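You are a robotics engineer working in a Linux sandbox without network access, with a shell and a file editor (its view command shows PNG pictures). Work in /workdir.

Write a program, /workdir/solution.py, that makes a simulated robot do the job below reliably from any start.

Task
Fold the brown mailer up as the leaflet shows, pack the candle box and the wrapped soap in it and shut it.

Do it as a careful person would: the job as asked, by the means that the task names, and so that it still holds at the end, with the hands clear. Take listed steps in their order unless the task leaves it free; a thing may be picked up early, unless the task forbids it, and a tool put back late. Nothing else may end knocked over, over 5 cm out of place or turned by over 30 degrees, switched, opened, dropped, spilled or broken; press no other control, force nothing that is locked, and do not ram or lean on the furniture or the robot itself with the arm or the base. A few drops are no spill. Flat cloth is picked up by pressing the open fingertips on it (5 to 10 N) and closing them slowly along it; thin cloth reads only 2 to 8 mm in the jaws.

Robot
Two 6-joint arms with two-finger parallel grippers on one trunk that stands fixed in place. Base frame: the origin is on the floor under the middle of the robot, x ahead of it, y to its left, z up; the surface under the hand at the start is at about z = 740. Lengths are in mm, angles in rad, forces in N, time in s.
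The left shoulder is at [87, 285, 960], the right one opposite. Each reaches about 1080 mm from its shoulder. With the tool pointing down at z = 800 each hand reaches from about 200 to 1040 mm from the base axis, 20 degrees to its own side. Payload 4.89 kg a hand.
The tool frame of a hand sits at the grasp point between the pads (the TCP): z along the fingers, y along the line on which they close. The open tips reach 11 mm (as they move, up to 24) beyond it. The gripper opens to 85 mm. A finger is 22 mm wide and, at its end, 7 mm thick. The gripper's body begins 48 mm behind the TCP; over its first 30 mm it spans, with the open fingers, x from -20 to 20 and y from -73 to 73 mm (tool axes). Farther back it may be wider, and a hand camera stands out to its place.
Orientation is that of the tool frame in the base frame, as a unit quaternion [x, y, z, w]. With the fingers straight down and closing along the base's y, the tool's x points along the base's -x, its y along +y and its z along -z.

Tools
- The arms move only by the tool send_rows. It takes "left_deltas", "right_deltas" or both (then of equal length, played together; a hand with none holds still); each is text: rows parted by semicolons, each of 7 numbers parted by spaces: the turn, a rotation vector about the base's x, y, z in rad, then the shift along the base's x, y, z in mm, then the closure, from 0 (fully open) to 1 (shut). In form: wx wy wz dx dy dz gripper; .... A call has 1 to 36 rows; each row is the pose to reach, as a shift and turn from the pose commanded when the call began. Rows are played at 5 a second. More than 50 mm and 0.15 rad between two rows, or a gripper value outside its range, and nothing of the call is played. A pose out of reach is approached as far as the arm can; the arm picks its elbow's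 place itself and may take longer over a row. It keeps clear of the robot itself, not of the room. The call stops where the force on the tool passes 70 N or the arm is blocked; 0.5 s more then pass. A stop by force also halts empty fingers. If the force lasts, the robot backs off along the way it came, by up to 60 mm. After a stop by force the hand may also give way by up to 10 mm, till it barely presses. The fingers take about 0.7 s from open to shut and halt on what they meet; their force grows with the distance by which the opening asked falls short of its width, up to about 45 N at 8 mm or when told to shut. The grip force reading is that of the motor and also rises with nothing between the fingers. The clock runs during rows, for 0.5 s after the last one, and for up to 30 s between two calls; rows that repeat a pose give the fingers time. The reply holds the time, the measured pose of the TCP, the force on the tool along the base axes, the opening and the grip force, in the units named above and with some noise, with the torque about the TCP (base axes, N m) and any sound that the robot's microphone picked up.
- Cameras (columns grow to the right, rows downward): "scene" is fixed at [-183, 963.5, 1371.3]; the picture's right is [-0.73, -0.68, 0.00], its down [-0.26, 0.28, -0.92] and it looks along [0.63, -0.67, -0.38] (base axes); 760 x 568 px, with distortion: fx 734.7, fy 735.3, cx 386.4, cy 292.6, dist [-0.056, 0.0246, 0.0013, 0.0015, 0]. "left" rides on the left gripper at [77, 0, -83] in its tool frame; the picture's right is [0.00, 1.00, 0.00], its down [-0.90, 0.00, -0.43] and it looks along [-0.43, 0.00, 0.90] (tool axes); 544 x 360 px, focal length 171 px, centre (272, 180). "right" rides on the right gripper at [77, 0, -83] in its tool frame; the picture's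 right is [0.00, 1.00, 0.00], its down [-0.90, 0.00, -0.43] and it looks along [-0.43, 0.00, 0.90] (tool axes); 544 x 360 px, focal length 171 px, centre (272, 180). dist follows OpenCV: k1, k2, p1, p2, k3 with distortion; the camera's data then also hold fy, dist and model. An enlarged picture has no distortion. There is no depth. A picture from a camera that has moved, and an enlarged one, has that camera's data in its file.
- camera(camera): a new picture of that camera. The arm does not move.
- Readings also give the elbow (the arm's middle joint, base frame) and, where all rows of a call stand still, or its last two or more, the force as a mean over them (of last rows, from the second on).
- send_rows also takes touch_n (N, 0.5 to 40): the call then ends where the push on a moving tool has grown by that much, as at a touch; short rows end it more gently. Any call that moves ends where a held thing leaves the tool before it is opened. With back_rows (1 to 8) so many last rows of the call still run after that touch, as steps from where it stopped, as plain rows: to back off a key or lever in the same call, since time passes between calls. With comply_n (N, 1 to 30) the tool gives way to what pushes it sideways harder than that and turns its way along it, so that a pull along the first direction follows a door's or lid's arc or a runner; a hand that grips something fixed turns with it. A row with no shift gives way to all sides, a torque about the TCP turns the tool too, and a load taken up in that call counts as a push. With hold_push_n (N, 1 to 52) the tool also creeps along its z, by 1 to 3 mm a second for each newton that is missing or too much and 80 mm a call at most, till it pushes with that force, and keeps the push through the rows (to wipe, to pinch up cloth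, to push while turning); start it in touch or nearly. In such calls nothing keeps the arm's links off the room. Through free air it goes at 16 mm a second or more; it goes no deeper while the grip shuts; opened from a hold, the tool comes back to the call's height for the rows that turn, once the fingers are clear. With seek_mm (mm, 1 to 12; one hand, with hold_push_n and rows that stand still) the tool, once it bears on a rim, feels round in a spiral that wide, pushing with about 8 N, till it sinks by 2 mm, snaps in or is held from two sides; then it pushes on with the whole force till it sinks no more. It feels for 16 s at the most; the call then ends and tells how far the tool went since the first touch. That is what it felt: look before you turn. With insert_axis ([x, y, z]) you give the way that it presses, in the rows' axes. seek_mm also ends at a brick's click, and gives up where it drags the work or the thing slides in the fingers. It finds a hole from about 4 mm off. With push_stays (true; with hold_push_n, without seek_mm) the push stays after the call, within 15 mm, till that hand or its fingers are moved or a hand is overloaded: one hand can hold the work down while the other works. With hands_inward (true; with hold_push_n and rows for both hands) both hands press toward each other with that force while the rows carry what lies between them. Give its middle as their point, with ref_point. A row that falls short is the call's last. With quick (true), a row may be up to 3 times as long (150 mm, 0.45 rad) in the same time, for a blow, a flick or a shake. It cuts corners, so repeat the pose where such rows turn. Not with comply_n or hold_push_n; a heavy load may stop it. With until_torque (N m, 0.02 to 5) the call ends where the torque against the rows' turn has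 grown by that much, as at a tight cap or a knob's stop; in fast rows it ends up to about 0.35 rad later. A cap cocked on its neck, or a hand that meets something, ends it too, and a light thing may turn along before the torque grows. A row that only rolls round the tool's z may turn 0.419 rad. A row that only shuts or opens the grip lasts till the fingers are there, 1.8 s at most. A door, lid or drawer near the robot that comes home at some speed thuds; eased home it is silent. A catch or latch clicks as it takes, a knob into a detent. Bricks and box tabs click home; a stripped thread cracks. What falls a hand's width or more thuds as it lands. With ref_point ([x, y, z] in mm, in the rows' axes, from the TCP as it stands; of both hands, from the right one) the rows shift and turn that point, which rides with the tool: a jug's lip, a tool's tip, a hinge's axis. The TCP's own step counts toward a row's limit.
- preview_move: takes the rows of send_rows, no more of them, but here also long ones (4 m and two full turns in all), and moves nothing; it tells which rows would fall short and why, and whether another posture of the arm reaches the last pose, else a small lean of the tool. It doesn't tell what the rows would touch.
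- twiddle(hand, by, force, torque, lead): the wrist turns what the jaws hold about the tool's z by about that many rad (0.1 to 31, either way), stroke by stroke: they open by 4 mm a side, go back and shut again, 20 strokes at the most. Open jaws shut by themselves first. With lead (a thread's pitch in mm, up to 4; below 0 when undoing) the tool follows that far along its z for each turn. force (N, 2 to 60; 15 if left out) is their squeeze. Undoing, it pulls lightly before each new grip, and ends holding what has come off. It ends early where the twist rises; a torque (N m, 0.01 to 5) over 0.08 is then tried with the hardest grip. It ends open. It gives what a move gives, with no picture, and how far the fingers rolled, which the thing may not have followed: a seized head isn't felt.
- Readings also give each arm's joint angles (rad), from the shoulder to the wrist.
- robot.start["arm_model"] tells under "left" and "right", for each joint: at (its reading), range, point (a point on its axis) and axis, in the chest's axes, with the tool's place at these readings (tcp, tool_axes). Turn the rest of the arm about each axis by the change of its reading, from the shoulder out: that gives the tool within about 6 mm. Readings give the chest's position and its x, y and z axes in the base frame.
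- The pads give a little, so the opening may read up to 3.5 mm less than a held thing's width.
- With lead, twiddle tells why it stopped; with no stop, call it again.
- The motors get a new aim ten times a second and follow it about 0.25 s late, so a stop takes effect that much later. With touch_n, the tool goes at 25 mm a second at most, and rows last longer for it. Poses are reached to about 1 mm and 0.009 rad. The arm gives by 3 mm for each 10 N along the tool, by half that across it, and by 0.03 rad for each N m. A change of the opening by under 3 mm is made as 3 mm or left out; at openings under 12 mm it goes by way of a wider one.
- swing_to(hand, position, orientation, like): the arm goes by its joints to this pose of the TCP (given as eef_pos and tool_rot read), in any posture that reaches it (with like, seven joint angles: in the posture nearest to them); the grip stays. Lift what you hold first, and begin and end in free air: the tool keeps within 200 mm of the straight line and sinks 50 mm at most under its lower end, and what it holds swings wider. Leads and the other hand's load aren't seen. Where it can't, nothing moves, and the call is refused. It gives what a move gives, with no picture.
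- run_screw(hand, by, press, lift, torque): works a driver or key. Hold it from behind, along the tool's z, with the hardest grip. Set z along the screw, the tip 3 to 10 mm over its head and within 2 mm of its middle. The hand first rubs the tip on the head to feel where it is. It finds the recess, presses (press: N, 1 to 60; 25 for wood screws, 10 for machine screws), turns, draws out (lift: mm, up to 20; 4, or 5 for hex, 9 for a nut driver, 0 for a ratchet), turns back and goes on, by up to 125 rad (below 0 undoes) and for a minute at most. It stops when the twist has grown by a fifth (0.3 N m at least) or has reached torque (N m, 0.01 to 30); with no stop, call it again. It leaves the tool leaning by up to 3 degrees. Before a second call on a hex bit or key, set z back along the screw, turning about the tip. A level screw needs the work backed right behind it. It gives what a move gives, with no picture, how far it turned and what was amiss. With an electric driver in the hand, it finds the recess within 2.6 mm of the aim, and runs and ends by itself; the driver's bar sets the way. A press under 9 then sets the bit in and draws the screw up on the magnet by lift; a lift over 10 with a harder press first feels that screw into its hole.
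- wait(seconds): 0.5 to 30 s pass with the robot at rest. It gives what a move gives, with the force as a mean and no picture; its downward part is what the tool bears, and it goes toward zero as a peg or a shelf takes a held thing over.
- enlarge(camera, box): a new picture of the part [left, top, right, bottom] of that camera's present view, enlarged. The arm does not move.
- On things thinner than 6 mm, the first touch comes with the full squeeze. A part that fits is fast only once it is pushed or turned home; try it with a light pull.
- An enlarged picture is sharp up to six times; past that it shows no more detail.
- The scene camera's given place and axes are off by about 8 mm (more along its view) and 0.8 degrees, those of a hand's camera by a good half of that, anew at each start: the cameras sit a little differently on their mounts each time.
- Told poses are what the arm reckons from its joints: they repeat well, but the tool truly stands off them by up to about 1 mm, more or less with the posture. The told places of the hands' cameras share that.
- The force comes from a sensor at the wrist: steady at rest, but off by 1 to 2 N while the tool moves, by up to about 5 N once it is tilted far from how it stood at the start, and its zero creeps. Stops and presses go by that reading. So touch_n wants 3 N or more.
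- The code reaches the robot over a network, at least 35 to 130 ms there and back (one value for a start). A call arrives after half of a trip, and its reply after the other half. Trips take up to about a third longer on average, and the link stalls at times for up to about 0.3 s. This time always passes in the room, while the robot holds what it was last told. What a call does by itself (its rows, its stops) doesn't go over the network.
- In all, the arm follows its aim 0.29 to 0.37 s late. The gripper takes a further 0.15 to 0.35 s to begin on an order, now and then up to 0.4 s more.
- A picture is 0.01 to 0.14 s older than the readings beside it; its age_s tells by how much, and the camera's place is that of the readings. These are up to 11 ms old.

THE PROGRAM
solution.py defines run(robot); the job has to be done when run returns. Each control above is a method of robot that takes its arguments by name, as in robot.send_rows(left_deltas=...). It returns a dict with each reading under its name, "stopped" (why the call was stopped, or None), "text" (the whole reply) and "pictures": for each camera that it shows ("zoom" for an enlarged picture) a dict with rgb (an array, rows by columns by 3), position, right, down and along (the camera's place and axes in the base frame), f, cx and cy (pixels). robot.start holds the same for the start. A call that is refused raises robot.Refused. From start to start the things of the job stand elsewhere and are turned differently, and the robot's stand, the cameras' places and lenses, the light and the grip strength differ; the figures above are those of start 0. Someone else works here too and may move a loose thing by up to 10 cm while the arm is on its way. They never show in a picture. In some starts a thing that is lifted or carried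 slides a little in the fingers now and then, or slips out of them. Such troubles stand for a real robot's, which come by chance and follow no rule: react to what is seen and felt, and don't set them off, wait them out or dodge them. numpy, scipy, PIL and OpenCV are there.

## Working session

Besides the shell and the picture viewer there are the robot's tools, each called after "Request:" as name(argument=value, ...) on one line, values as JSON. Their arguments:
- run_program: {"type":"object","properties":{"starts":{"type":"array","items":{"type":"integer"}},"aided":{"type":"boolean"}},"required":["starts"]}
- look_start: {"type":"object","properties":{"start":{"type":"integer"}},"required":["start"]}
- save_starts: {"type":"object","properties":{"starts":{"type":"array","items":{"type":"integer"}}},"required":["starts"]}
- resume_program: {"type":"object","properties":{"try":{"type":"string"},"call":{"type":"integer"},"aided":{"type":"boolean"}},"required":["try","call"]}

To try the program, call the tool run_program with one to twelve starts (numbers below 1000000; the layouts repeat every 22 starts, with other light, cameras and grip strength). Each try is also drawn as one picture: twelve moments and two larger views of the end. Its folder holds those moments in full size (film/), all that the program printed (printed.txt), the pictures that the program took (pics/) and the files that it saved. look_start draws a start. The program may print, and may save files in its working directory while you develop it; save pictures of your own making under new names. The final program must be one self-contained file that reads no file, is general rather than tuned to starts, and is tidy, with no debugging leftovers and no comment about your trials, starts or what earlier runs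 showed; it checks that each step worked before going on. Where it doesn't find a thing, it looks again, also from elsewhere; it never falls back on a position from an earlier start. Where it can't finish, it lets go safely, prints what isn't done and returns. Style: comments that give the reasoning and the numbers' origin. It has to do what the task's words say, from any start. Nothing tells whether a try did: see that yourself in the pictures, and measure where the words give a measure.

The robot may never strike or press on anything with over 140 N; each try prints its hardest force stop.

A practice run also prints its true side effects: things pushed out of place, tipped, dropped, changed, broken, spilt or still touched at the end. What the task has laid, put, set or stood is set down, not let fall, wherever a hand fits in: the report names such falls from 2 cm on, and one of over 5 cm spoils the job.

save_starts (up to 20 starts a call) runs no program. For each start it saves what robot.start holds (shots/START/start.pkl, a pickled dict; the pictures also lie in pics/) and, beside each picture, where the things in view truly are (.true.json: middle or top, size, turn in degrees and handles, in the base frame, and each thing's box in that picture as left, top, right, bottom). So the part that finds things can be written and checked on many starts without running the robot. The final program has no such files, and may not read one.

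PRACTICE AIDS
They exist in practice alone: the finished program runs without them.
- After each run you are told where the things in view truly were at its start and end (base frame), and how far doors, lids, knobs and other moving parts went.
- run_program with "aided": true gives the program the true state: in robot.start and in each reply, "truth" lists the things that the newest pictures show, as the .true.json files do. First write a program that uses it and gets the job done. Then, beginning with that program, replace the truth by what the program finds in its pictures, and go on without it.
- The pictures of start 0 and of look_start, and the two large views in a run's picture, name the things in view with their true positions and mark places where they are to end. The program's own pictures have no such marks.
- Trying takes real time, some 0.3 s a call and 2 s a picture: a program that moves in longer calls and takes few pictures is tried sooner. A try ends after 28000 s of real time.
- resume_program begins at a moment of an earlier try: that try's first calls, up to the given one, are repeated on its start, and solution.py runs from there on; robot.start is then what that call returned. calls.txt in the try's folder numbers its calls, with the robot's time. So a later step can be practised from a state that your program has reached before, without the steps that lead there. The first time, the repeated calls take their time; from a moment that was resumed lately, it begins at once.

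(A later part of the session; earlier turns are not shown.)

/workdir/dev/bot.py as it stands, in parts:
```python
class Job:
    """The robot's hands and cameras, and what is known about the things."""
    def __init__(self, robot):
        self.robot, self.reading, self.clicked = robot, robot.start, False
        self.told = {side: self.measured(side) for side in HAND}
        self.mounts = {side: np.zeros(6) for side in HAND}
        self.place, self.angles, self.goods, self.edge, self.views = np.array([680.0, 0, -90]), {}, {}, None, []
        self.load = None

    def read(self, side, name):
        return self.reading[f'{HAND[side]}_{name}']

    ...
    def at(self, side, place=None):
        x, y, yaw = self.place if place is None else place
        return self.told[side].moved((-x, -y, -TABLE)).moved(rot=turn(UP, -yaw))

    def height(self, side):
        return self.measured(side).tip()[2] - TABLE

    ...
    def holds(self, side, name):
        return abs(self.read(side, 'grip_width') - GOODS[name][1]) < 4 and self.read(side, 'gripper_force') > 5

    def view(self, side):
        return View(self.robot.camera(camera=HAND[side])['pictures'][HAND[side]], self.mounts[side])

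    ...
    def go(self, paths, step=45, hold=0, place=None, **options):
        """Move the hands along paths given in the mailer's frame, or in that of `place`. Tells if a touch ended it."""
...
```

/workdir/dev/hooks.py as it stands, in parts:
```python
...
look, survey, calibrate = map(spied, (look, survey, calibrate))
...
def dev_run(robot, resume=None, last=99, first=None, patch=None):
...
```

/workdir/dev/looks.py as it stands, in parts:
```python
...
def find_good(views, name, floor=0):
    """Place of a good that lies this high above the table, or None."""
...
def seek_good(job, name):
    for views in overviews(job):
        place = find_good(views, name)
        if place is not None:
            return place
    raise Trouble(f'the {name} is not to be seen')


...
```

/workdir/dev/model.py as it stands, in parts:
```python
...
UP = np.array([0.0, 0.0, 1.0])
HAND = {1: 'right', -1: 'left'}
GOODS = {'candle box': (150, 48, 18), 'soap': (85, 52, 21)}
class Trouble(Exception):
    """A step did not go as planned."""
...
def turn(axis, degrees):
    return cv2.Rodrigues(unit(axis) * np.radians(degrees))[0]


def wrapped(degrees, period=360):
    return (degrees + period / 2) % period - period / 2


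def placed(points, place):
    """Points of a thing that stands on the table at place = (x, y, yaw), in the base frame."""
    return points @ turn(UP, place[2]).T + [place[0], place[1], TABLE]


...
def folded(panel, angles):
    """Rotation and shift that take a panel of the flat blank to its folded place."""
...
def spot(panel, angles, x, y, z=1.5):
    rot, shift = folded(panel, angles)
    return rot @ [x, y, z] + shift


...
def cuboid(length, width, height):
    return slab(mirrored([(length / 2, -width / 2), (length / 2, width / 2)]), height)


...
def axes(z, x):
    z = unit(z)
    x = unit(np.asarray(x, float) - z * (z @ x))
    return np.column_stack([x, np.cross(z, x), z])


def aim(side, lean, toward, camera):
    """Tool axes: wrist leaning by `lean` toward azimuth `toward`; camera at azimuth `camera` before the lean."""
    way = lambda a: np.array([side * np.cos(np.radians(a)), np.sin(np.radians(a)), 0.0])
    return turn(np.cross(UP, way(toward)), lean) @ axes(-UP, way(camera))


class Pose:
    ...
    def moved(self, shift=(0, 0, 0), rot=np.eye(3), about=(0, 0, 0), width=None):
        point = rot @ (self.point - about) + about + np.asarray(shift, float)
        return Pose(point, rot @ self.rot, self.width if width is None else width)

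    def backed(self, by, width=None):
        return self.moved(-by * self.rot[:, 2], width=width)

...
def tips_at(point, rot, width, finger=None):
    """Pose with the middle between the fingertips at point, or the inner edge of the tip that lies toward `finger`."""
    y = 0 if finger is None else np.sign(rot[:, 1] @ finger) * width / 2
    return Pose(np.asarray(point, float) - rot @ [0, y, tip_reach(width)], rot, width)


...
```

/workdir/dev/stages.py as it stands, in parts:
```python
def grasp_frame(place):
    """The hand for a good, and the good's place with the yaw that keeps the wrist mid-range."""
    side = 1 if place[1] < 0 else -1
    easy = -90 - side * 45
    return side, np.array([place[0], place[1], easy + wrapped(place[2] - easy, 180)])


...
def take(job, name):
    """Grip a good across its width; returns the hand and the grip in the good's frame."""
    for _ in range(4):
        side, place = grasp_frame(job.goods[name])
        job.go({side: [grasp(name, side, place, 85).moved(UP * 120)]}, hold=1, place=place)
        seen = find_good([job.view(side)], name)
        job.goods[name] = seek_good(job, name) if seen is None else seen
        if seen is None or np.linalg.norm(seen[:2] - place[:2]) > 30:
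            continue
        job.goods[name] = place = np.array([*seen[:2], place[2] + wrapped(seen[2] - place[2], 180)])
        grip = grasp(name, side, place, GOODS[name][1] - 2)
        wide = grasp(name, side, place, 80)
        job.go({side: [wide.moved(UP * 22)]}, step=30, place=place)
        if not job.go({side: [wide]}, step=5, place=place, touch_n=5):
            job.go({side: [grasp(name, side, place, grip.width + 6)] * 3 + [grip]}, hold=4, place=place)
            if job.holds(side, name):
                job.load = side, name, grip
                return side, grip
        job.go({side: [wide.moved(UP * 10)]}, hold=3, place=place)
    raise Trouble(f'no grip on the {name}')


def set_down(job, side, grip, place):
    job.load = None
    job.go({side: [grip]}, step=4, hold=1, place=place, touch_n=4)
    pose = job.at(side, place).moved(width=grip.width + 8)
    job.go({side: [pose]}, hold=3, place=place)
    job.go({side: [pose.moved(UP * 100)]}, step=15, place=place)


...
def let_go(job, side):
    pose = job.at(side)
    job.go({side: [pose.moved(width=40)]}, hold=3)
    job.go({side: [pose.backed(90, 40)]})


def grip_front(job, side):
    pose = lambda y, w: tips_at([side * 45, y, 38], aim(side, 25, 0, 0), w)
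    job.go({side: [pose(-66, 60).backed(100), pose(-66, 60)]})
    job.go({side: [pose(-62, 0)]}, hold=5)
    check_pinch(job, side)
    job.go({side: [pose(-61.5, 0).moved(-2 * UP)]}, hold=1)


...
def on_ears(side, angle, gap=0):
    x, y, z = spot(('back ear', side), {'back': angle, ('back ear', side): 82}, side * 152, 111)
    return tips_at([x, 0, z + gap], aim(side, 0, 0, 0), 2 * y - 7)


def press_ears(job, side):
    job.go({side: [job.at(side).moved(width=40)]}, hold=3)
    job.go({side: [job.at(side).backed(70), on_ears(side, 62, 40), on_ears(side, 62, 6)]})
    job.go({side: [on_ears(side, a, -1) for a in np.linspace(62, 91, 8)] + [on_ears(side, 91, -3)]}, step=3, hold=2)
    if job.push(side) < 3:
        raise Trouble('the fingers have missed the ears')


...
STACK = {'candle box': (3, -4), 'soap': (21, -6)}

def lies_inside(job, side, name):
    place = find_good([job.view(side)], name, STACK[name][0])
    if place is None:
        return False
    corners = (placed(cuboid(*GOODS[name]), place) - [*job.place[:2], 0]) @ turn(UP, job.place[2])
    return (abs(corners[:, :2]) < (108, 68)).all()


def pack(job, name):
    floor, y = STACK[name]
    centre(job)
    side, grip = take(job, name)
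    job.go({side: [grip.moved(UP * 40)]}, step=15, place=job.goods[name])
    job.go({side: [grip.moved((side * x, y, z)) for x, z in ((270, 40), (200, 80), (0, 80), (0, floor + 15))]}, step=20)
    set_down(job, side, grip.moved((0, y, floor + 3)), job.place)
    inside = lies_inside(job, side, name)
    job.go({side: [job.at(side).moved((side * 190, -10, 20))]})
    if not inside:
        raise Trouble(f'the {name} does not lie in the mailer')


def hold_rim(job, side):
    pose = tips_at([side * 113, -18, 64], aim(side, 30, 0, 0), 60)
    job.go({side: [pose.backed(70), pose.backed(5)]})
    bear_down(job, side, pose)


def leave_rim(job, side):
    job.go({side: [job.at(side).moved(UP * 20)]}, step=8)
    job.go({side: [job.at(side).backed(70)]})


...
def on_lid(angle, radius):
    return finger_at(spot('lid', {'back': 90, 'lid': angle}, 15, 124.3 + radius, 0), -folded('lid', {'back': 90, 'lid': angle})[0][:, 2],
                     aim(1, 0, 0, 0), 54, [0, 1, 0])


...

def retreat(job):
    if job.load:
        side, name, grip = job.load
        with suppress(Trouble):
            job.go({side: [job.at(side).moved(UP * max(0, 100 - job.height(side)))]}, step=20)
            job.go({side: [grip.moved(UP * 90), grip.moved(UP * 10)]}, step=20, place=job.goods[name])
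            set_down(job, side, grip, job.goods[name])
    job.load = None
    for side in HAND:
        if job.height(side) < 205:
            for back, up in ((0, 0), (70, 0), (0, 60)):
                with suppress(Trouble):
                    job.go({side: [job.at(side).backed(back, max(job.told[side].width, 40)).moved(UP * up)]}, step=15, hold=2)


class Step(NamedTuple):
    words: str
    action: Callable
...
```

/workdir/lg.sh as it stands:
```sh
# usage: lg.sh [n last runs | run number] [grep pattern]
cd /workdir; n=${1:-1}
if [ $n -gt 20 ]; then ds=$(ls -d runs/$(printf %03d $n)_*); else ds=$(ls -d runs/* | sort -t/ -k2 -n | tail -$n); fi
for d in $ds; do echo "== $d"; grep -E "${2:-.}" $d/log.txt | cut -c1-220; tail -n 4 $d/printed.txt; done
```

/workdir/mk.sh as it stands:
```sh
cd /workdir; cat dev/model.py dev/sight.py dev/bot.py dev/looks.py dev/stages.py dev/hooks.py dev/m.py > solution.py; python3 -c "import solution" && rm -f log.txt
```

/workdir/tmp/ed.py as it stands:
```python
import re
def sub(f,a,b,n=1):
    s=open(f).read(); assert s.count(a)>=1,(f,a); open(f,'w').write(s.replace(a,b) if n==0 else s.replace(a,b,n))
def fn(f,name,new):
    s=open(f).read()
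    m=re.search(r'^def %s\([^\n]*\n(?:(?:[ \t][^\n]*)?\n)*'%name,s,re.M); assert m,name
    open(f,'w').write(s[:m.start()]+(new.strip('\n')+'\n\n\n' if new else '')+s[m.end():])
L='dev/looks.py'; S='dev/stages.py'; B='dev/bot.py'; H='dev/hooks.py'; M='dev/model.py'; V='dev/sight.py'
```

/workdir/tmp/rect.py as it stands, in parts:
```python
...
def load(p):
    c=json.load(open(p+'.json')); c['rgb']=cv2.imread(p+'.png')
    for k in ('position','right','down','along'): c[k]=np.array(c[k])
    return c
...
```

View /workdir/tmp/a.png

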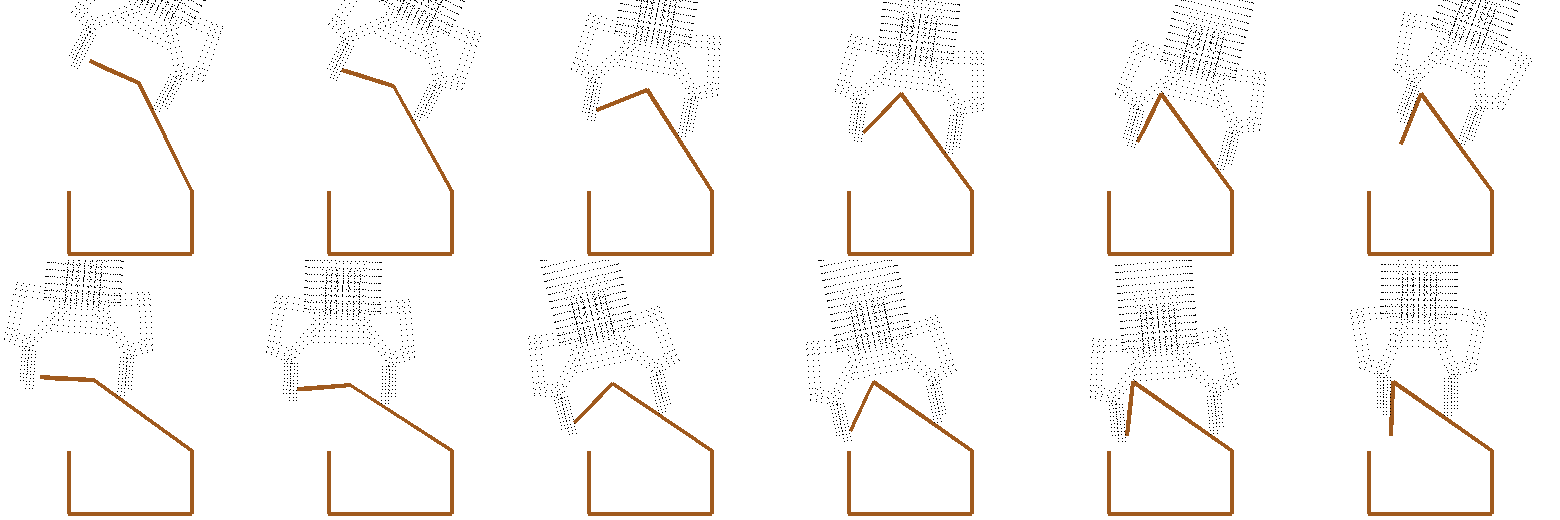

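```bash
cd /workdir && cat > tmp/e1.py <<'EOF'
exec(open('tmp/ed.py').read())
fn(S,'astride','''
def astride(lid, tuck, radius, width, past):
    angles = {'back': 90, 'lid': lid, 'tuck': tuck}
    rot, shift = folded('lid', angles)
    point = spot('tuck', angles, 15, 244.1 + radius, 0)
    slope = np.arcsin((point - shift) @ rot[:, 2] / np.hypot(width, past)) + np.arctan(past / width)
    chord = np.cos(slope) * rot[:, 1] + np.sin(slope) * rot[:, 2]
    along = np.cross([1, 0, 0], chord)
    return tips_at(point + past * along, axes(along, [1, 0, 0]), width, chord)
''')
fn(S,'shut','''
def shut(job):
    hold_rim(job, -1)
    lid, tuck = job.angles['lid'], job.angles['tuck']
    if lid < 64:
        low = min(lid + 10, 55)
        keys = ((lid, tuck, 61, 85, 13), (lid + 3, tuck + 4, 54, 85, 13), (low, 100, 54, 85, 10), (low, 112, 46, 70, 0),
                (low, 122, 33, 54, 0), (62, 122, 32, 54, 0), (67, 117, 31, 54, 0), (72, 111, 27, 54, 0), (76, 106, 22, 54, 0))
        start = astride(*keys[0])
        job.go({1: [start.moved((120, -30, 70)), start.moved((0, -10, 50)), start.backed(15)]})
        job.go({1: [start] + [astride(*k) for a, b in zip(keys, keys[1:5]) for k in np.linspace(a, b, 5)[1:]]}, step=6, hold=1)
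        job.go({1: [astride(*k) for k in np.linspace(keys[4], keys[5], 4)]}, step=6, hold=1)
        job.go({1: [astride(*k) for k in keys[6:]]}, step=5, hold=1)
    else:
        job.go({1: [on_lid(lid, 85).moved(UP * 80)]})
    job.go({1: [on_lid(77, 85), on_lid(84, 103)]}, step=5)
    job.go({1: [on_lid(91, 103)]}, step=2, hold=3)
    job.go({1: [on_lid(91, 103).moved(UP * 70)]}, step=10)
    leave_rim(job, -1)
''')
EOF
python3 tmp/e1.py; cat > dev/m.py <<'EOF'


def run(robot):
    dev_run(robot, resume=('057_*', 14))
EOF
sh mk.sh
```

```text
(no output)
```

Request:
resume_program(try="057_start10", call=278, aided=true)

```text
start 10: the program ran to its end; ended at 722 s after 16 calls; force stops 0; side effects: none; picture: runs/058_start10/film.png
truly, at the start (base frame, mm): brown mailer middle [646.0, 32.0, 741.0], turned -72.0 degrees; candle box middle [645.0, 362.0, 749.0], turned -120.0 degrees; brown mailer inside top [650.0, 33.0, 743.0], turned -72.0 degrees; wrapped soap middle [587.0, -336.0, 750.0], turned -48.0 degrees; brown mailer right inner wall middle [712.0, -167.0, 741.0], turned to 0.0 degrees (shut 90.0, open 0.0); brown mailer right wall top middle [701.0, -134.0, 741.0], turned to 0.0 degrees (shut 90.0, open 0.0); brown mailer right front ear middle [601.0, -123.0, 741.0], turned to -0.0 degrees (shut 90.0, open 0.0); brown mailer right outer wall middle [690.0, -101.0, 741.0], turned to 0.0 degrees (shut 90.0, open 0.0); brown mailer left inner wall middle [580.0, 230.0, 741.0], turned to 0.0 degrees (shut 90.0, open 0.0); brown mailer left wall top middle [591.0, 198.0, 741.0], turned to 0.0 degrees (shut 90.0, open 0.0); brown mailer right back ear middle [775.0, -65.0, 741.0], turned to 0.0 degrees (shut 90.0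, open 0.0); brown mailer left outer wall middle [602.0, 165.0, 741.0], turned to 0.0 degrees (shut 90.0, open 0.0); brown mailer left back ear middle [691.0, 186.0, 741.0], turned to 0.0 degrees (shut 90.0, open 0.0); brown mailer left front ear middle [517.0, 129.0, 741.0], turned to -0.0 degrees (shut 90.0, open 0.0); brown mailer front wall middle [558.0, 2.0, 741.0], turned to 0.0 degrees (shut 90.0, open 0.0); brown mailer left lid wing middle [784.0, 204.0, 741.0], turned to 0.0 degrees (shut 90.0, open 0.0)
truly, at the end (base frame, mm): brown mailer right wall top middle [674.0, -109.0, 804.0], turned to 93.5 degrees (shut 90.0, open 0.0); brown mailer left wall top middle [676.0, 101.0, 804.0], turned to 93.4 degrees (shut 90.0, open 0.0); brown mailer right outer wall middle [674.0, -112.0, 773.0], turned to 89.6 degrees (shut 90.0, open 0.0); brown mailer left outer wall middle [676.0, 105.0, 773.0], turned to 89.6 degrees (shut 90.0, open 0.0); brown mailer right lid wing middle [674.0, -100.0, 780.0], turned to 91.8 degrees (shut 90.0, open 0.0); brown mailer right inner wall middle [674.0, -105.0, 773.0], turned to 85.8 degrees (shut 90.0, open 0.0); brown mailer left lid wing middle [676.0, 92.0, 780.0], turned to 91.8 degrees (shut 90.0, open 0.0); brown mailer left inner wall middle [676.0, 98.0, 773.0], turned to 85.9 degrees (shut 90.0, open 0.0); brown mailer lid middle [676.0, -4.0, 804.0], turned to 89.5 degrees (shut 90.0, open 0.0); brown mailer tuck flap middle [616.0, -3.0, 775.0], turned to 90.1 degrees (shut 90.0, open 0.0); brown mailer front wall middle [613.0, -3.0, 773.0], turned to 89.2 degrees (shut 90.0, open 0.0); brown mailer back wall middle [736.0, -4.0, 773.0], turned to 91.2 degrees (shut 90.0, open 0.0); stamp tin lid middle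 [965.0, -550.0, 778.0], turned -90.0 degrees
truly, parts that move: brown mailer right inner wall turns from 90 (shut) to 0 (open) degrees: 0 at the start, 0 to 110.1 on the way, 85.8 at the end; brown mailer right wall top turns from 90 (shut) to 0 (open) degrees: 0 at the start, -0.1 to 97.8 on the way, 93.5 at the end; brown mailer right front ear turns from 90 (shut) to 0 (open) degrees: -0 at the start, -12.8 to 162.2 on the way, 89.5 at the end; brown mailer right outer wall turns from 90 (shut) to 0 (open) degrees: 0 at the start, 0 to 90.4 on the way, 89.6 at the end; brown mailer left inner wall turns from 90 (shut) to 0 (open) degrees: 0 at the start, 0 to 108.8 on the way, 85.9 at the end; brown mailer left wall top turns from 90 (shut) to 0 (open) degrees: 0 at the start, -0.3 to 98.2 on the way, 93.4 at the end; brown mailer right back ear turns from 90 (shut) to 0 (open) degrees: 0 at the start, -18.6 to 160.6 on the way, 89.6 at the end; brown mailer left outer wall turns from 90 (shut) to 0 (open) degrees: 0 at the start, 0 to 90.4 on the way, 89.6 at the end
```

```bash
cd /workdir && sh lg.sh 1 | cut -c1-200
```

```text
== runs/058_start10
RESUME ('057_start10', 14)
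STEP 14 shut the lid from call 278 t=682
  hold_rim:2 #279 l[-115 -18 69] F[-1 -1 -0] w60 g0 (-1) d[1 -0 -0] Lt=94 Lw=92 Lo=90 Lfe=90 Li=86 Lbe=90 L=26 F=90 B=91 T=40 Rw=92 Rt=94
  bear_down:1 #280 l[-115 -17 60] F[-4 -4 31] w63 g10 (-0) d[1 -0 -0] Ri=86
  shut:8 #281 r[15 -7 181] F[0 -1 1] w85 g0 (31) d[1 -0 -0] 
  shut:9 #282 r[15 3 124] F[1 1 2] w55 g5 (31) d[1 -2 -1] T=121 L=29
  shut:10 #283 r[14 -17 93] F[-0 1 4] w55 g4 (31) d[1 -2 -1] L=56
  shut:11 #285 r[14 -30 78] F[-2 -4 5] w55 g4 (31) d[2 -2 -1] T=109 L=72 Rfe=90
  shut:14 #286 r[15 -67 76] F[-0 1 2] w54 g1 (31) d[2 -2 -1] T=96 L=82
  shut:15 #287 r[15 -68 65] F[-0 1 3] w54 g1 (31) d[2 -2 -1] T=90 L=90
  shut:16 #288 r[15 -67 133] F[-0 -0 -0] w54 g0 (31) d[2 -2 -1] 
  leave_rim:1 #290 l[-115 -17 80] F[-1 -1 -1] w60 g0 (-0) d[3 -2 -0] 
  leave_rim:2 #291 l[-151 -16 139] F[-1 -1 -1] w60 g0 (-0) d[3 -2 -0] 
  look:4 #292 r[290 -31 210] F[-1 0 -1] w85 g0 | l[-290 -30 209] F[-1 -0 -0] w83 g0 d[3 -2 -0] Ro=90 Rbe=90
  LOOK look 676.1 -4.4 -90.5 err 1.1 -0.4 -0.5 F=90/89 L=90/90 Rbe=90/90 Lbe=90/90 Rfe=90/90 Lfe=90/90 B=92/91 Ro=91/90 Rt=100/94 Ri=85/86 Lo=91/90 Lt=101/93 Li=85/86 Lw=90/92 Rw=89/92 T=90/90
```

```bash
cd /workdir && cat > dev/m.py <<'EOF'


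def run(robot):
    dev_run(robot, resume=('057_start10', 14), patch=lambda job: look(job, {'lid': 90, 'tuck': 90}))
EOF
sh mk.sh
```

```text
(no output)
```

Request:
resume_program(try="057_start10", call=305, aided=true)

```text
start 10: the program ran to its end; ended at 795 s after 19 calls; force stops 0; side effects: none; picture: runs/059_start10/film.png
truly, at the start (base frame, mm): brown mailer middle [646.0, 32.0, 741.0], turned -72.0 degrees; candle box middle [645.0, 362.0, 749.0], turned -120.0 degrees; brown mailer inside top [650.0, 33.0, 743.0], turned -72.0 degrees; wrapped soap middle [587.0, -336.0, 750.0], turned -48.0 degrees; brown mailer right inner wall middle [712.0, -167.0, 741.0], turned to 0.0 degrees (shut 90.0, open 0.0); brown mailer right wall top middle [701.0, -134.0, 741.0], turned to 0.0 degrees (shut 90.0, open 0.0); brown mailer right front ear middle [601.0, -123.0, 741.0], turned to -0.0 degrees (shut 90.0, open 0.0); brown mailer right outer wall middle [690.0, -101.0, 741.0], turned to 0.0 degrees (shut 90.0, open 0.0); brown mailer left inner wall middle [580.0, 230.0, 741.0], turned to 0.0 degrees (shut 90.0, open 0.0); brown mailer left wall top middle [591.0, 198.0, 741.0], turned to 0.0 degrees (shut 90.0, open 0.0); brown mailer right back ear middle [775.0, -65.0, 741.0], turned to 0.0 degrees (shut 90.0, open 0.0); brown mailer left outer wall middle [602.0, 165.0, 741.0], turned to 0.0 degrees (shut 90.0, open 0.0); brown mailer left back ear middle [691.0, 186.0, 741.0], turned to 0.0 degrees (shut 90.0, open 0.0); brown mailer left front ear middle [517.0, 129.0, 741.0], turned to -0.0 degrees (shut 90.0, open 0.0); brown mailer front wall middle [558.0, 2.0, 741.0], turned to 0.0 degrees (shut 90.0, open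 0.0); brown mailer left lid wing middle [784.0, 204.0, 741.0], turned to 0.0 degrees (shut 90.0, open 0.0)
truly, at the end (base frame, mm): brown mailer right wall top middle [679.0, -109.0, 804.0], turned to 93.4 degrees (shut 90.0, open 0.0); brown mailer left wall top middle [676.0, 101.0, 804.0], turned to 93.3 degrees (shut 90.0, open 0.0); brown mailer right outer wall middle [679.0, -113.0, 773.0], turned to 89.6 degrees (shut 90.0, open 0.0); brown mailer left outer wall middle [676.0, 104.0, 773.0], turned to 89.6 degrees (shut 90.0, open 0.0); brown mailer right lid wing middle [679.0, -101.0, 781.0], turned to 91.8 degrees (shut 90.0, open 0.0); brown mailer left lid wing middle [676.0, 92.0, 781.0], turned to 91.7 degrees (shut 90.0, open 0.0); brown mailer right inner wall middle [679.0, -106.0, 773.0], turned to 85.9 degrees (shut 90.0, open 0.0); brown mailer left inner wall middle [676.0, 97.0, 773.0], turned to 86.1 degrees (shut 90.0, open 0.0); brown mailer lid middle [678.0, -4.0, 804.0], turned to 89.4 degrees (shut 90.0, open 0.0); brown mailer tuck flap middle [619.0, -5.0, 776.0], turned to 90.3 degrees (shut 90.0, open 0.0); brown mailer front wall middle [616.0, -5.0, 773.0], turned to 89.4 degrees (shut 90.0, open 0.0); stamp tin lid middle [965.0, -550.0, 778.0], turned -90.0 degrees
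truly, parts that move: brown mailer right inner wall turns from 90 (shut) to 0 (open) degrees: 0 at the start, 0 to 85.9 on the way, 85.9 at the end; brown mailer right wall top turns from 90 (shut) to 0 (open) degrees: 0 at the start, 0 to 93.5 on the way, 93.4 at the end; brown mailer right front ear turns from 90 (shut) to 0 (open) degrees: -0 at the start, -0 to -0 on the way, -0 at the end; brown mailer right outer wall turns from 90 (shut) to 0 (open) degrees: 0 at the start, 0 to 89.6 on the way, 89.6 at the end; brown mailer left inner wall turns from 90 (shut) to 0 (open) degrees: 0 at the start, 0 to 86.1 on the way, 86.1 at the end; brown mailer left wall top turns from 90 (shut) to 0 (open) degrees: 0 at the start, 0 to 93.5 on the way, 93.3 at the end; brown mailer right back ear turns from 90 (shut) to 0 (open) degrees: 0 at the start, 0 to 0 on the way, 0 at the end; brown mailer left outer wall turns from 90 (shut) to 0 (open) degrees: 0 at the start, 0 to 90.4 on the way, 89.6 at the end
```

```bash
cd /workdir && sh lg.sh 1 | cut -c1-220
```

```text
== runs/059_start10
  look:4 #279 r[290 -30 211] F[-0 0 -1] w85 g0 | l[-290 -30 209] F[-1 -0 -0] w85 g0 d[3 -0 1] Rw=92 Lw=92 Rt=94 Lt=93 Ro=90 Lo=90 Ri=86 Li=86 T=31 L=54 F=90 B=91
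  LOOK look 676.2 -4.3 -89.3 err -0.8 -0.3 -0.3 F=81/90 L=55/54 Rbe=90 Lbe=90 Rfe=89 Lfe=90 B=91/91 Ro=90/90 Rt=100/94 Ri=85/86 Lo=87/90 Lt=101/93 Li=85/86 Lw=90/92 Rw=89/92 T=30/31
STEP 14 shut the lid from call 281 t=756
  hold_rim:2 #282 l[-115 -18 68] F[-1 -1 0] w62 g0 (-1) d[-0 1 0] 
  bear_down:1 #283 l[-114 -17 61] F[-5 -5 31] w62 g11 (-0) d[-0 1 0] 
  shut:8 #284 r[15 -55 140] F[0 0 0] w85 g0 (32) d[-0 2 0] 
  shut:9 #286 r[16 -13 101] F[2 -1 3] w55 g5 (32) d[-0 2 0] T=118
  shut:10 #287 r[15 -17 92] F[2 -1 2] w54 g4 (32) d[-0 2 0] L=60
  shut:11 #288 r[15 -29 77] F[-1 -1 3] w54 g4 (32) d[-0 2 0] T=102 L=74
  shut:14 #289 r[15 -68 77] F[1 1 1] w54 g1 (32) d[-0 2 0] T=96 L=83
  shut:15 #290 r[15 -68 65] F[0 1 3] w54 g1 (32) d[-0 2 0] T=90 L=89
  shut:16 #291 r[14 -68 134] F[0 -0 -1] w54 g0 (32) d[-0 2 0] 
  leave_rim:1 #293 l[-114 -17 80] F[-1 -0 -1] w60 g0 (-1) d[-0 2 0] 
  leave_rim:2 #294 l[-150 -16 141] F[-1 -1 -1] w60 g0 (-0) d[-0 2 0] 
  look:4 #295 r[289 -29 210] F[0 0 -1] w85 g0 | l[-290 -30 210] F[-1 -0 -0] w85 g0 d[-0 2 0] 
  LOOK look 678.4 -4.4 -89.3 err 0.4 -0.4 -0.3 F=90/89 L=90/89 Rbe=90 Lbe=90 Rfe=89 Lfe=90 B=92/91 Ro=91/90 Rt=100/93 Ri=85/86 Lo=92/90 Lt=102/93 Li=85/86 Lw=90/92 Rw=89/92 T=90/90
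```

```bash
cd /workdir && for s in 6 11; do echo == $s; sed -n '/STEP 7/,/STEP 8/p' runs/057_start$s/log.txt | grep -E "press_ears:3|raise|roll_|squeeze|latch:|>>|grip_front:[35]" | cut -c1-140; done; grep -h "press_ears:3\|roll_side:[56]" runs/057_*/log.txt | grep -v "roll_side:6 #... l" | cut -c1-120; grep -B3 -A12 TROUBLE runs/057_start2/log.txt | cut -c1-170
```

```text
== 6
  grip_front:3 #130 l[-46 -62 39] F[-1 2 1] w3 g38 (-0) d[-1 -1 0] F=90
  grip_front:5 #131 l[-46 -62 39] F[-1 1 6] w3 g38 (-1) d[-1 -1 0] 
  press_ears:3 #142 l[-110 -1 57] F[-1 -7 24] w23 g5 (-1) d[-1 10 0] Rfe=88 F=92
  raise_side:3 #143 r[93 -8 64] F[3 3 2] w56 g0 (10) d[-1 10 0] Rt=60 Ri=12 Ro=90 Rfe=90 Rbe=96
  roll_side:5 #144 l[-111 0 52] F[0 1 3] w22 g0 (1) d[-4 8 0] 
  roll_side:6 #145 r[95 -6 28] F[-7 1 17] w35 g6 (4) d[-4 9 1] Ri=105 Rt=47 Rbe=89
  roll_side:7 #146 r[97 -7 23] F[2 1 6] w31 g3 (3) d[2 8 1] Lfe=81 F=90
  squeeze:1 #147 r[106 -8 22] F[3 1 4] w9 g35 (3) d[1 7 1] Ri=123 Rt=56
  grip_front:3 #151 l[-46 -60 39] F[1 8 -1] w3 g38 (6) d[-2 4 2] 
  grip_front:5 #152 l[-46 -59 38] F[0 8 -0] w3 g37 (6) d[-2 4 2] 
  latch:2 #153 r[105 -8 20] F[-1 0 0] w24 g0 (1) d[-0 1 1] Ri=116 Rt=53
  latch:3 #154 r[104 37 20] F[0 -1 1] w24 g0 (0) d[-0 0 0] Ri=119 Rt=52
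  squeeze:1 #155 r[105 37 19] F[0 -0 0] w9 g43 (2) d[-0 1 0] Ri=122 Rt=58
  latch:5 #156 r[104 37 20] F[-0 1 2] w24 g0 (3) d[-0 0 0] Ri=116 Rt=54
  latch:6 #157 r[113 37 19] F[-7 -1 12] w25 g4 (1) d[1 0 0] Rt=65
      >> heard: click, click
  latch:9 #158 r[112 37 15] F[-6 -3 24] w24 g3 (2) d[1 0 0] Ri=86 Rt=95 B=88
  latch:9 #159 r[112 36 14] F[-4 -3 44] w24 g1 (-0) d[1 0 0] 
  latch:14 #160 r[105 37 21] F[0 1 -1] w24 g0 (2) d[-0 0 0] 
  latch:15 #161 r[105 -13 85] F[-0 0 -0] w40 g0 (0) d[-0 0 0] 
== 11
  grip_front:3 #130 l[-46 -62 40] F[1 1 2] w3 g39 (-0) d[-3 0 0] F=90
  grip_front:5 #131 l[-45 -62 40] F[2 -1 6] w3 g39 (-0) d[-3 0 0] 
  press_ears:3 #142 l[-112 0 51] F[-0 -0 9] w20 g0 (-0) d[-3 1 0] Rfe=88 Rbe=87
  raise_side:3 #143 r[94 -9 64] F[2 2 1] w56 g0 (9) d[-3 1 0] Rt=60 Ri=10 Ro=90 Rfe=90 Rbe=90
  roll_side:5 #144 l[-112 -0 54] F[0 -0 1] w20 g0 (2) d[-7 1 0] 
  roll_side:6 #145 r[100 -8 19] F[-1 0 1] w33 g1 (0) d[4 0 0] Ri=59 Ro=89 Rt=94 F=85
  roll_side:7 #146 r[97 -8 21] F[2 1 1] w31 g2 (1) d[2 1 0] Lbe=82
  squeeze:1 #147 r[105 -8 22] F[1 -2 6] w9 g36 (1) d[0 1 0] Ri=110 Rt=70 Lfe=82
  grip_front:3 #151 l[-45 -61 38] F[2 2 -1] w3 g39 (5) d[0 1 0] F=89
  grip_front:5 #152 l[-46 -61 38] F[2 -0 6] w3 g39 (8) d[0 1 0] 
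  latch:2 #153 r[104 -8 20] F[-1 0 0] w24 g0 (5) d[0 0 0] Ri=106 Rt=73
  latch:3 #154 r[105 37 20] F[1 -2 0] w24 g0 (7) d[0 0 0] 
  squeeze:1 #155 r[105 37 19] F[1 -2 1] w9 g44 (6) d[0 0 0] Rt=75
  latch:5 #156 r[105 37 19] F[1 -1 0] w24 g0 (5) d[0 0 0] Ri=104
      >> heard: click, click
  latch:6 #157 r[113 37 17] F[-6 -3 10] w25 g5 (5) d[0 0 0] Ro=90 Ri=99 Rt=82 B=88
  latch:9 #158 r[112 37 15] F[-5 -4 25] w25 g3 (4) d[0 0 0] Ri=86 Rt=94
  latch:9 #159 r[112 36 14] F[-3 -5 44] w24 g2 (3) d[0 0 0] 
  latch:14 #160 r[105 37 21] F[0 -2 0] w24 g0 (5) d[0 0 0] 
  latch:15 #161 r[105 -13 84] F[1 -0 -0] w40 g0 (4) d[0 0 0] 
  press_ears:3 #157 l[-112 0 51] F[-1 -1 10] w21 g0 (-1) d[-4 1 -0] Rfe=88
  roll_side:5 #159 l[-112 0 53] F[-1 -0 1] w21 g0 (2) d[-4 1 -0] 
  roll_side:6 #160 r[100 -9 20] F[-1 -0 0] w34 g1 (1) d[6 1 -0] Ri=54 Rt=98 Lbe=81 F=89
  press_ears:3 #142 l[-112 0 51] F[-0 -0 9] w20 g0 (-0) d[-3 1 0] Rfe=88 Rbe=87
  roll_side:5 #144 l[-112 -0 54] F[0 -0 1] w20 g0 (2) d[-7 1 0] 
  roll_side:6 #145 r[100 -8 19] F[-1 0 1] w33 g1 (0) d[4 0 0] Ri=59 Ro=89 Rt=94 F=85
  press_ears:3 #147 l[-111 1 50] F[0 -0 7] w22 g0 (1) d[-2 1 0] Rfe=86
  roll_side:5 #149 l[-111 1 53] F[-0 -0 0] w22 g0 (2) d[-4 0 0] 
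  roll_side:6 #150 r[100 -8 19] F[-1 0 1] w33 g0 (1) d[4 0 0] Ri=57 Rt=98 F=86
  press_ears:3 #132 l[-111 1 51] F[1 0 7] w22 g0 (-2) d[-3 0 0] Ro=45
  roll_side:5 #134 l[-112 0 54] F[1 1 1] w21 g0 (0) d[-7 0 0] 
  roll_side:6 #135 r[100 -8 20] F[-0 1 2] w33 g1 (1) d[4 0 0] Ri=56 Rt=97 Lbe=82 Lfe=86 F=86
  press_ears:3 #142 l[-110 -1 57] F[-1 -7 24] w23 g5 (-1) d[-1 10 0] Rfe=88 F=92
  roll_side:5 #144 l[-111 0 52] F[0 1 3] w22 g0 (1) d[-4 8 0] 
  roll_side:6 #145 r[95 -6 28] F[-7 1 17] w35 g6 (4) d[-4 9 1] Ri=105 Rt=47 Rbe=89
  press_ears:3 #123 l[-111 1 51] F[1 -0 8] w19 g0 (0) d[-4 0 1] Ro=45 Rfe=88 Rbe=88
  roll_side:5 #125 l[-111 -0 54] F[1 0 2] w22 g0 (2) d[-6 0 1] 
  roll_side:6 #126 r[101 -9 20] F[-1 0 1] w33 g1 (2) d[2 -1 1] Ri=59 Rt=98 Lbe=82 F=86
  move_good:3 #9 l[0 1 32] F[0 0 -1] w48 g17 (0) d[5 -2 0] 
      * candle box [608.0, 304.0, 775.0] -> [649.0, 367.0, 749.0] 125.0 tilt 0
  move_good:4 #10 l[1 -2 32] F[-0 -0 0] w46 g0 (0) d[5 -2 0] 
TROUBLE Trying to slide the blank to the edge: it has slipped out of the fingers.
  retreat:12 #11 l[-513 -44 32] F[0 -1 -0] w46 g0 (0) d[5 -2 0] 
  retreat:12 #12 l[-512 -44 103] F[0 -0 0] w46 g0 (0) d[5 -2 0] 
  retreat:12 #13 l[-512 -44 163] F[-0 0 -1] w46 g0 (0) d[5 -2 0] 
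  look:4 #14 r[290 -30 210] F[0 0 -0] w85 g0 | l[-290 -30 210] F[-1 -0 -1] w85 g0 d[5 -2 0] 
  LOOK look 634.0 -84.9 -99.3 err -0.0 3.1 0.7 
  take:4 #17 l[-0 0 127] F[1 -0 -0] w85 g0 (-0) d[3 1 -1] 
  take:4 #19 l[-0 -0 127] F[0 -1 -0] w85 g0 (-0) d[3 1 -1] 
  take:12 #21 l[0 -0 29] F[0 0 1] w80 g0 (0) d[3 1 -1] 
  take:13 #22 l[0 -0 7] F[-0 -0 1] w80 g0 (0) d[3 1 -1] 
  take:14 #23 l[0 -0 7] F[0 -0 -1] w48 g17 (0) d[3 1 -1] 
      * candle box [646.0, 365.0, 750.0] -> [646.0, 365.0, 775.0] 126.0 tilt 0
  move_good:3 #24 l[0 0 33] F[0 -0 -1] w48 g18 (-0) d[3 1 -1] 
```

```bash
cd /workdir && grep -B5 "slipped" runs/*/log.txt | cut -c1-170 | grep -v "^--"; sed -n 7,12p runs/057_start2/calls.txt; grep -h "LOOK look" runs/057_start6/log.txt | sed -n 4,7p | cut -c1-200; grep -h -B1 "STEP 7" runs/057_*/log.txt | grep -o " B=[0-9/]*"
```

```text
runs/048_start9/log.txt-  take:17 #16 r[0 -0 32] F[-0 -0 0] w80 g0 (-0) d[0 0 0] 
runs/048_start9/log.txt-  take:18 #17 r[-0 0 10] F[-0 -0 0] w80 g0 (-0) d[0 0 0] 
runs/048_start9/log.txt-  take:19 #18 r[0 0 10] F[0 -0 0] w52 g18 (-0) d[0 0 0] 
runs/048_start9/log.txt-  move_good:3 #20 r[0 0 35] F[0 -0 0] w49 g0 (-0) d[0 0 0] 
runs/048_start9/log.txt-  move_good:4 #21 r[-0 -0 20] F[0 -1 1] w49 g0 (-0) d[0 0 0] 
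runs/048_start9/log.txt:TROUBLE the soap slipped out
runs/054_start1/log.txt-  take:14 #33 r[0 0 10] F[-0 1 -0] w52 g18 (0) d[1 -3 -0] 
runs/054_start1/log.txt-      * soap [743.0, -286.0, 751.0] -> [743.0, -286.0, 776.0] 83.0 tilt 0
runs/054_start1/log.txt-  move_good:3 #34 r[0 -0 35] F[1 0 -2] w52 g18 (0) d[1 -3 -0] 
runs/054_start1/log.txt-      * soap [743.0, -286.0, 776.0] -> [706.0, -396.0, 750.0] 83.0 tilt 0
runs/054_start1/log.txt-  move_good:4 #35 r[0 0 21] F[0 -0 1] w50 g0 (-0) d[1 -3 -0] 
runs/054_start1/log.txt:TROUBLE Trying to slide the blank to the edge: it has slipped out of the fingers.
runs/057_start2/log.txt-  take:14 #8 l[0 0 7] F[0 0 -1] w48 g18 (0) d[5 -2 0] 
runs/057_start2/log.txt-      * candle box [608.0, 304.0, 750.0] -> [608.0, 304.0, 775.0] 125.0 tilt 0
runs/057_start2/log.txt-  move_good:3 #9 l[0 1 32] F[0 0 -1] w48 g17 (0) d[5 -2 0] 
runs/057_start2/log.txt-      * candle box [608.0, 304.0, 775.0] -> [649.0, 367.0, 749.0] 125.0 tilt 0
runs/057_start2/log.txt-  move_good:4 #10 l[1 -2 32] F[-0 -0 0] w46 g0 (0) d[5 -2 0] 
runs/057_start2/log.txt:TROUBLE Trying to slide the blank to the edge: it has slipped out of the fingers.
7 11.9 s send_rows
8 14.2 s send_rows
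9 15.5 s send_rows
10 17.2 s send_rows
11 18.5 s send_rows
12 20.6 s send_rows
  LOOK look 634.5 5.6 -89.4 err 0.5 -0.4 -0.4 F=76/76 L=-1/1 Rbe=-7/-6 Lbe=-7/-6 Rfe=-3/-3 Lfe=-2/-3 B=79/78
  LOOK look 680.7 2.6 -90.1 err 0.7 -0.4 -0.1 F=75/76 L=0/1 Rbe=-8/-6 Lbe=-6/-6 Rfe=-2/-3 Lfe=-1/-3 B=75/74
  LOOK look 681.1 2.6 -90.1 err 1.1 -0.4 -0.1 F=66/67 L=-1/1 Rbe=85/85 Lbe=-7/-6 Rfe=91/84 Lfe=-1/-3 B=68/66
  LOOK look 681.5 2.6 -90.1 err 0.5 -0.4 -0.1 F=67/67 L=-1/1 Rbe=87/85 Lbe=85/84 Rfe=91/84 Lfe=84/84 B=67/66
 B=70/65
 B=71/65
 B=67/66
 B=67/67
 B=67/66
 B=67/66
```

```bash
cd /workdir && cat > tmp/e1.py <<'EOF'
exec(open('tmp/ed.py').read())
sub(S,"for a in np.linspace(62, 91, 8)] + [on_ears(side, 91, -3)]}, step=3, hold=2)","for a in np.linspace(62, 91, 24)] + [on_ears(side, 91, -3)]}, step=3, hold=2)")
fn(S,'centre','''
def drag(job, side, place):
    grip_front(job, side)
    grip = job.at(side)
    job.place = place
    job.go({side: [grip]}, step=15, hold=1)
    let_go(job, side)
    look(job, {})


def centre(job):
    wanted = np.array([min(job.edge + 170, 680), 0, -90])
    if np.linalg.norm(job.place[:2] - wanted[:2]) > 25 or abs(wrapped(job.place[2] - wanted[2])) > 8:
        drag(job, -1, wanted)
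''')
fn(S,'lies_inside','''
def outline_in_mailer(job, name):
    return ((placed(cuboid(*GOODS[name]), job.goods[name]) - [*job.place[:2], 0]) @ turn(UP, job.place[2]))[:, :2]


def lies_inside(job, name):
    return (abs(outline_in_mailer(job, name)) < (108, 68)).all()


def make_room(job, name):
    x, y = outline_in_mailer(job, name).mean(axis=0)
    if abs(x) < 230 and abs(y) < 200:
        side = -1 if x > 0 else 1
        drag(job, side, job.place + [*(turn(UP, job.place[2]) @ [side * min(260 - abs(x), 140), 0, 0])[:2], 0])
''')
fn(S,'pack','''
def pack(job, name):
    floor, y = STACK[name]
    centre(job)
    side = 1
    if not lies_inside(job, name):
        side, grip = take(job, name)
        job.go({side: [grip.moved(UP * 40)]}, step=15, place=job.goods[name])
        job.go({side: [grip.moved((side * x, y, z)) for x, z in ((270, 40), (200, 80), (0, 80), (0, floor + 15))]}, step=20)
        set_down(job, side, grip.moved((0, y, floor + 3)), job.place)
    above = tips_at([0, -10, 130], aim(side, 0, 0, 0), 55)
    job.go({side: [above]}, hold=1)
    seen = find_good([job.view(side)], name, floor)
    job.go({side: [above.moved((side * 190, -10, 20))]})
    job.goods[name] = seek_good(job, name) if seen is None else seen
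    if not lies_inside(job, name):
        raise Trouble(f'the {name} does not lie in the mailer')
''')
sub(S,'''    for _ in range(4):
        side, place = grasp_frame(job.goods[name])
''','''    for _ in range(4):
        if ('outer', -1) in job.angles:
            make_room(job, name)
        side, place = grasp_frame(job.goods[name])
''')
sub(B,'''                self.load = None
                raise Trouble('it has slipped out of the fingers')
''','''                raise Trouble(f'the {self.load[1]} has slipped out of the fingers')
''')
fn(S,'retreat','''
def retreat(job):
    load, job.load = job.load, None
    if load and job.holds(*load[:2]):
        side, name, grip = load
        with suppress(Trouble):
            job.go({side: [job.at(side).moved(UP * max(0, 100 - job.height(side)))]}, step=20)
            job.go({side: [grip.moved(UP * 90), grip.moved(UP * 10)]}, step=20, place=job.goods[name])
            set_down(job, side, grip, job.goods[name])
    for side in HAND:
        if job.height(side) < 205:
            for back, up in ((0, 0), (70, 0), (0, 60)):
                with suppress(Trouble):
                    job.go({side: [job.at(side).backed(back, max(job.told[side].width, 40)).moved(UP * up)]}, step=15, hold=2)
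    if load:
        job.goods[load[1]] = seek_good(job, load[1])
''')
EOF
python3 tmp/e1.py; cat > dev/m.py <<'EOF'


DROPS = {'candle box': (125, 80), 'soap': (10, 80)}
_go2 = Job.go
def go2(self, paths, *a, **k):
    if self.load and self.load[1] in DROPS and len(paths[self.load[0]]) == 4:
        side, name, grip = self.load; x, z = DROPS.pop(name)
        _go2(self, {side: paths[side][:2] + [grip.moved((side * x, -4, z))]}, step=20)
        return _go2(self, {side: [self.at(side).moved(width=62)]}, hold=3)
    return _go2(self, paths, *a, **k)
Job.go = go2


def run(robot):
    dev_run(robot, resume=('057_*', 9), last=10)
EOF
sh mk.sh
```

```text
(no output)
```

Request:
resume_program(try="057_start5", call=185, aided=true)

```text
start 5: the program ran to its end; ended at 622 s after 74 calls; force stops 0; side effects: farm soap was dropped, not set down; wrapped soap was let fall 5 cm into its place; picture: runs/060_start5/film.png
truly, at the start (base frame, mm): brown mailer middle [771.0, -32.0, 741.0], turned -45.0 degrees; candle box middle [810.0, 338.0, 749.0], turned 134.0 degrees; brown mailer inside top [774.0, -29.0, 743.0], turned -45.0 degrees; wrapped soap middle [783.0, -397.0, 750.0], turned 175.0 degrees; brown mailer front wall middle [706.0, -98.0, 741.0], turned to 0.0 degrees (shut 90.0, open 0.0); brown mailer left inner wall middle [622.0, 115.0, 741.0], turned to 0.0 degrees (shut 90.0, open 0.0); brown mailer right front ear middle [801.0, -190.0, 741.0], turned to -0.0 degrees (shut 90.0, open 0.0); brown mailer left wall top middle [647.0, 91.0, 741.0], turned to 0.0 degrees (shut 90.0, open 0.0); brown mailer left front ear middle [612.0, -4.0, 741.0], turned to -0.0 degrees (shut 90.0, open 0.0); brown mailer left outer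 wall middle [672.0, 67.0, 741.0], turned to 0.0 degrees (shut 90.0, open 0.0); brown mailer left back ear middle [741.0, 127.0, 741.0], turned to 0.0 degrees (shut 90.0, open 0.0); brown mailer right outer wall middle [871.0, -130.0, 741.0], turned to 0.0 degrees (shut 90.0, open 0.0); brown mailer right wall top middle [895.0, -155.0, 741.0], turned to 0.0 degrees (shut 90.0, open 0.0); brown mailer right inner wall middle [920.0, -179.0, 741.0], turned to 0.0 degrees (shut 90.0, open 0.0); brown mailer left lid wing middle [816.0, 185.0, 741.0], turned to 0.0 degrees (shut 90.0, open 0.0)
truly, at the end (base frame, mm): brown mailer middle [680.0, -1.0, 741.0], turned -90.0 degrees; candle box middle [676.0, 1.0, 752.0], turned 90.0 degrees; brown mailer inside top [684.0, -1.0, 743.0], turned -90.0 degrees; wrapped soap middle [676.0, -13.0, 771.0], turned -90.0 degrees; brown mailer right lid wing middle [744.0, -122.0, 865.0], turned to 0.4 degrees (shut 90.0, open 0.0); brown mailer left lid wing middle [745.0, 119.0, 865.0], turned to -0.3 degrees (shut 90.0, open 0.0); brown mailer right wall top middle [679.0, -107.0, 804.0], turned to 93.9 degrees (shut 90.0, open 0.0); brown mailer left wall top middle [680.0, 104.0, 804.0], turned to 93.5 degrees (shut 90.0, open 0.0); brown mailer right outer wall middle [679.0, -110.0, 773.0], turned to 89.6 degrees (shut 90.0, open 0.0); brown mailer left outer wall middle [680.0, 107.0, 773.0], turned to 89.6 degrees (shut 90.0, open 0.0); brown mailer right inner wall middle [679.0, -103.0, 773.0], turned to 85.4 degrees (shut 90.0, open 0.0); brown mailer left inner wall middle [680.0, 100.0, 773.0], turned to 85.8 degrees (shut 90.0, open 0.0); brown mailer tuck flap middle [746.0, -2.0, 952.0], turned to 1.2 degrees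 (shut 90.0, open 0.0); brown mailer lid middle [744.0, -2.0, 864.0], turned to -1.2 degrees (shut 90.0, open 0.0); brown mailer front wall middle [618.0, -1.0, 773.0], turned to 89.9 degrees (shut 90.0, open 0.0); brown mailer back wall middle [742.0, -2.0, 773.0], turned to 89.3 degrees (shut 90.0, open 0.0)
truly, parts that move: brown mailer front wall turns from 90 (shut) to 0 (open) degrees: 0 at the start, 0 to 143.6 on the way, 89.9 at the end; brown mailer left inner wall turns from 90 (shut) to 0 (open) degrees: 0 at the start, 0 to 109.8 on the way, 85.8 at the end; brown mailer right front ear turns from 90 (shut) to 0 (open) degrees: -0 at the start, -12.3 to 163.2 on the way, 89.5 at the end; brown mailer left wall top turns from 90 (shut) to 0 (open) degrees: 0 at the start, -0.3 to 99 on the way, 93.5 at the end; brown mailer left front ear turns from 90 (shut) to 0 (open) degrees: -0 at the start, -12.3 to 163.1 on the way, 89.5 at the end; brown mailer left outer wall turns from 90 (shut) to 0 (open) degrees: 0 at the start, 0 to 90.4 on the way, 89.6 at the end; brown mailer left back ear turns from 90 (shut) to 0 (open) degrees: 0 at the start, -18.2 to 161.1 on the way, 89.5 at the end; brown mailer right outer wall turns from 90 (shut) to 0 (open) degrees: 0 at the start, 0 to 90.4 on the way, 89.6 at the end
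Trying to pack the candle box: the candle box has slipped out of the fingers.
Trying to pack the soap: the soap has slipped out of the fingers.
```

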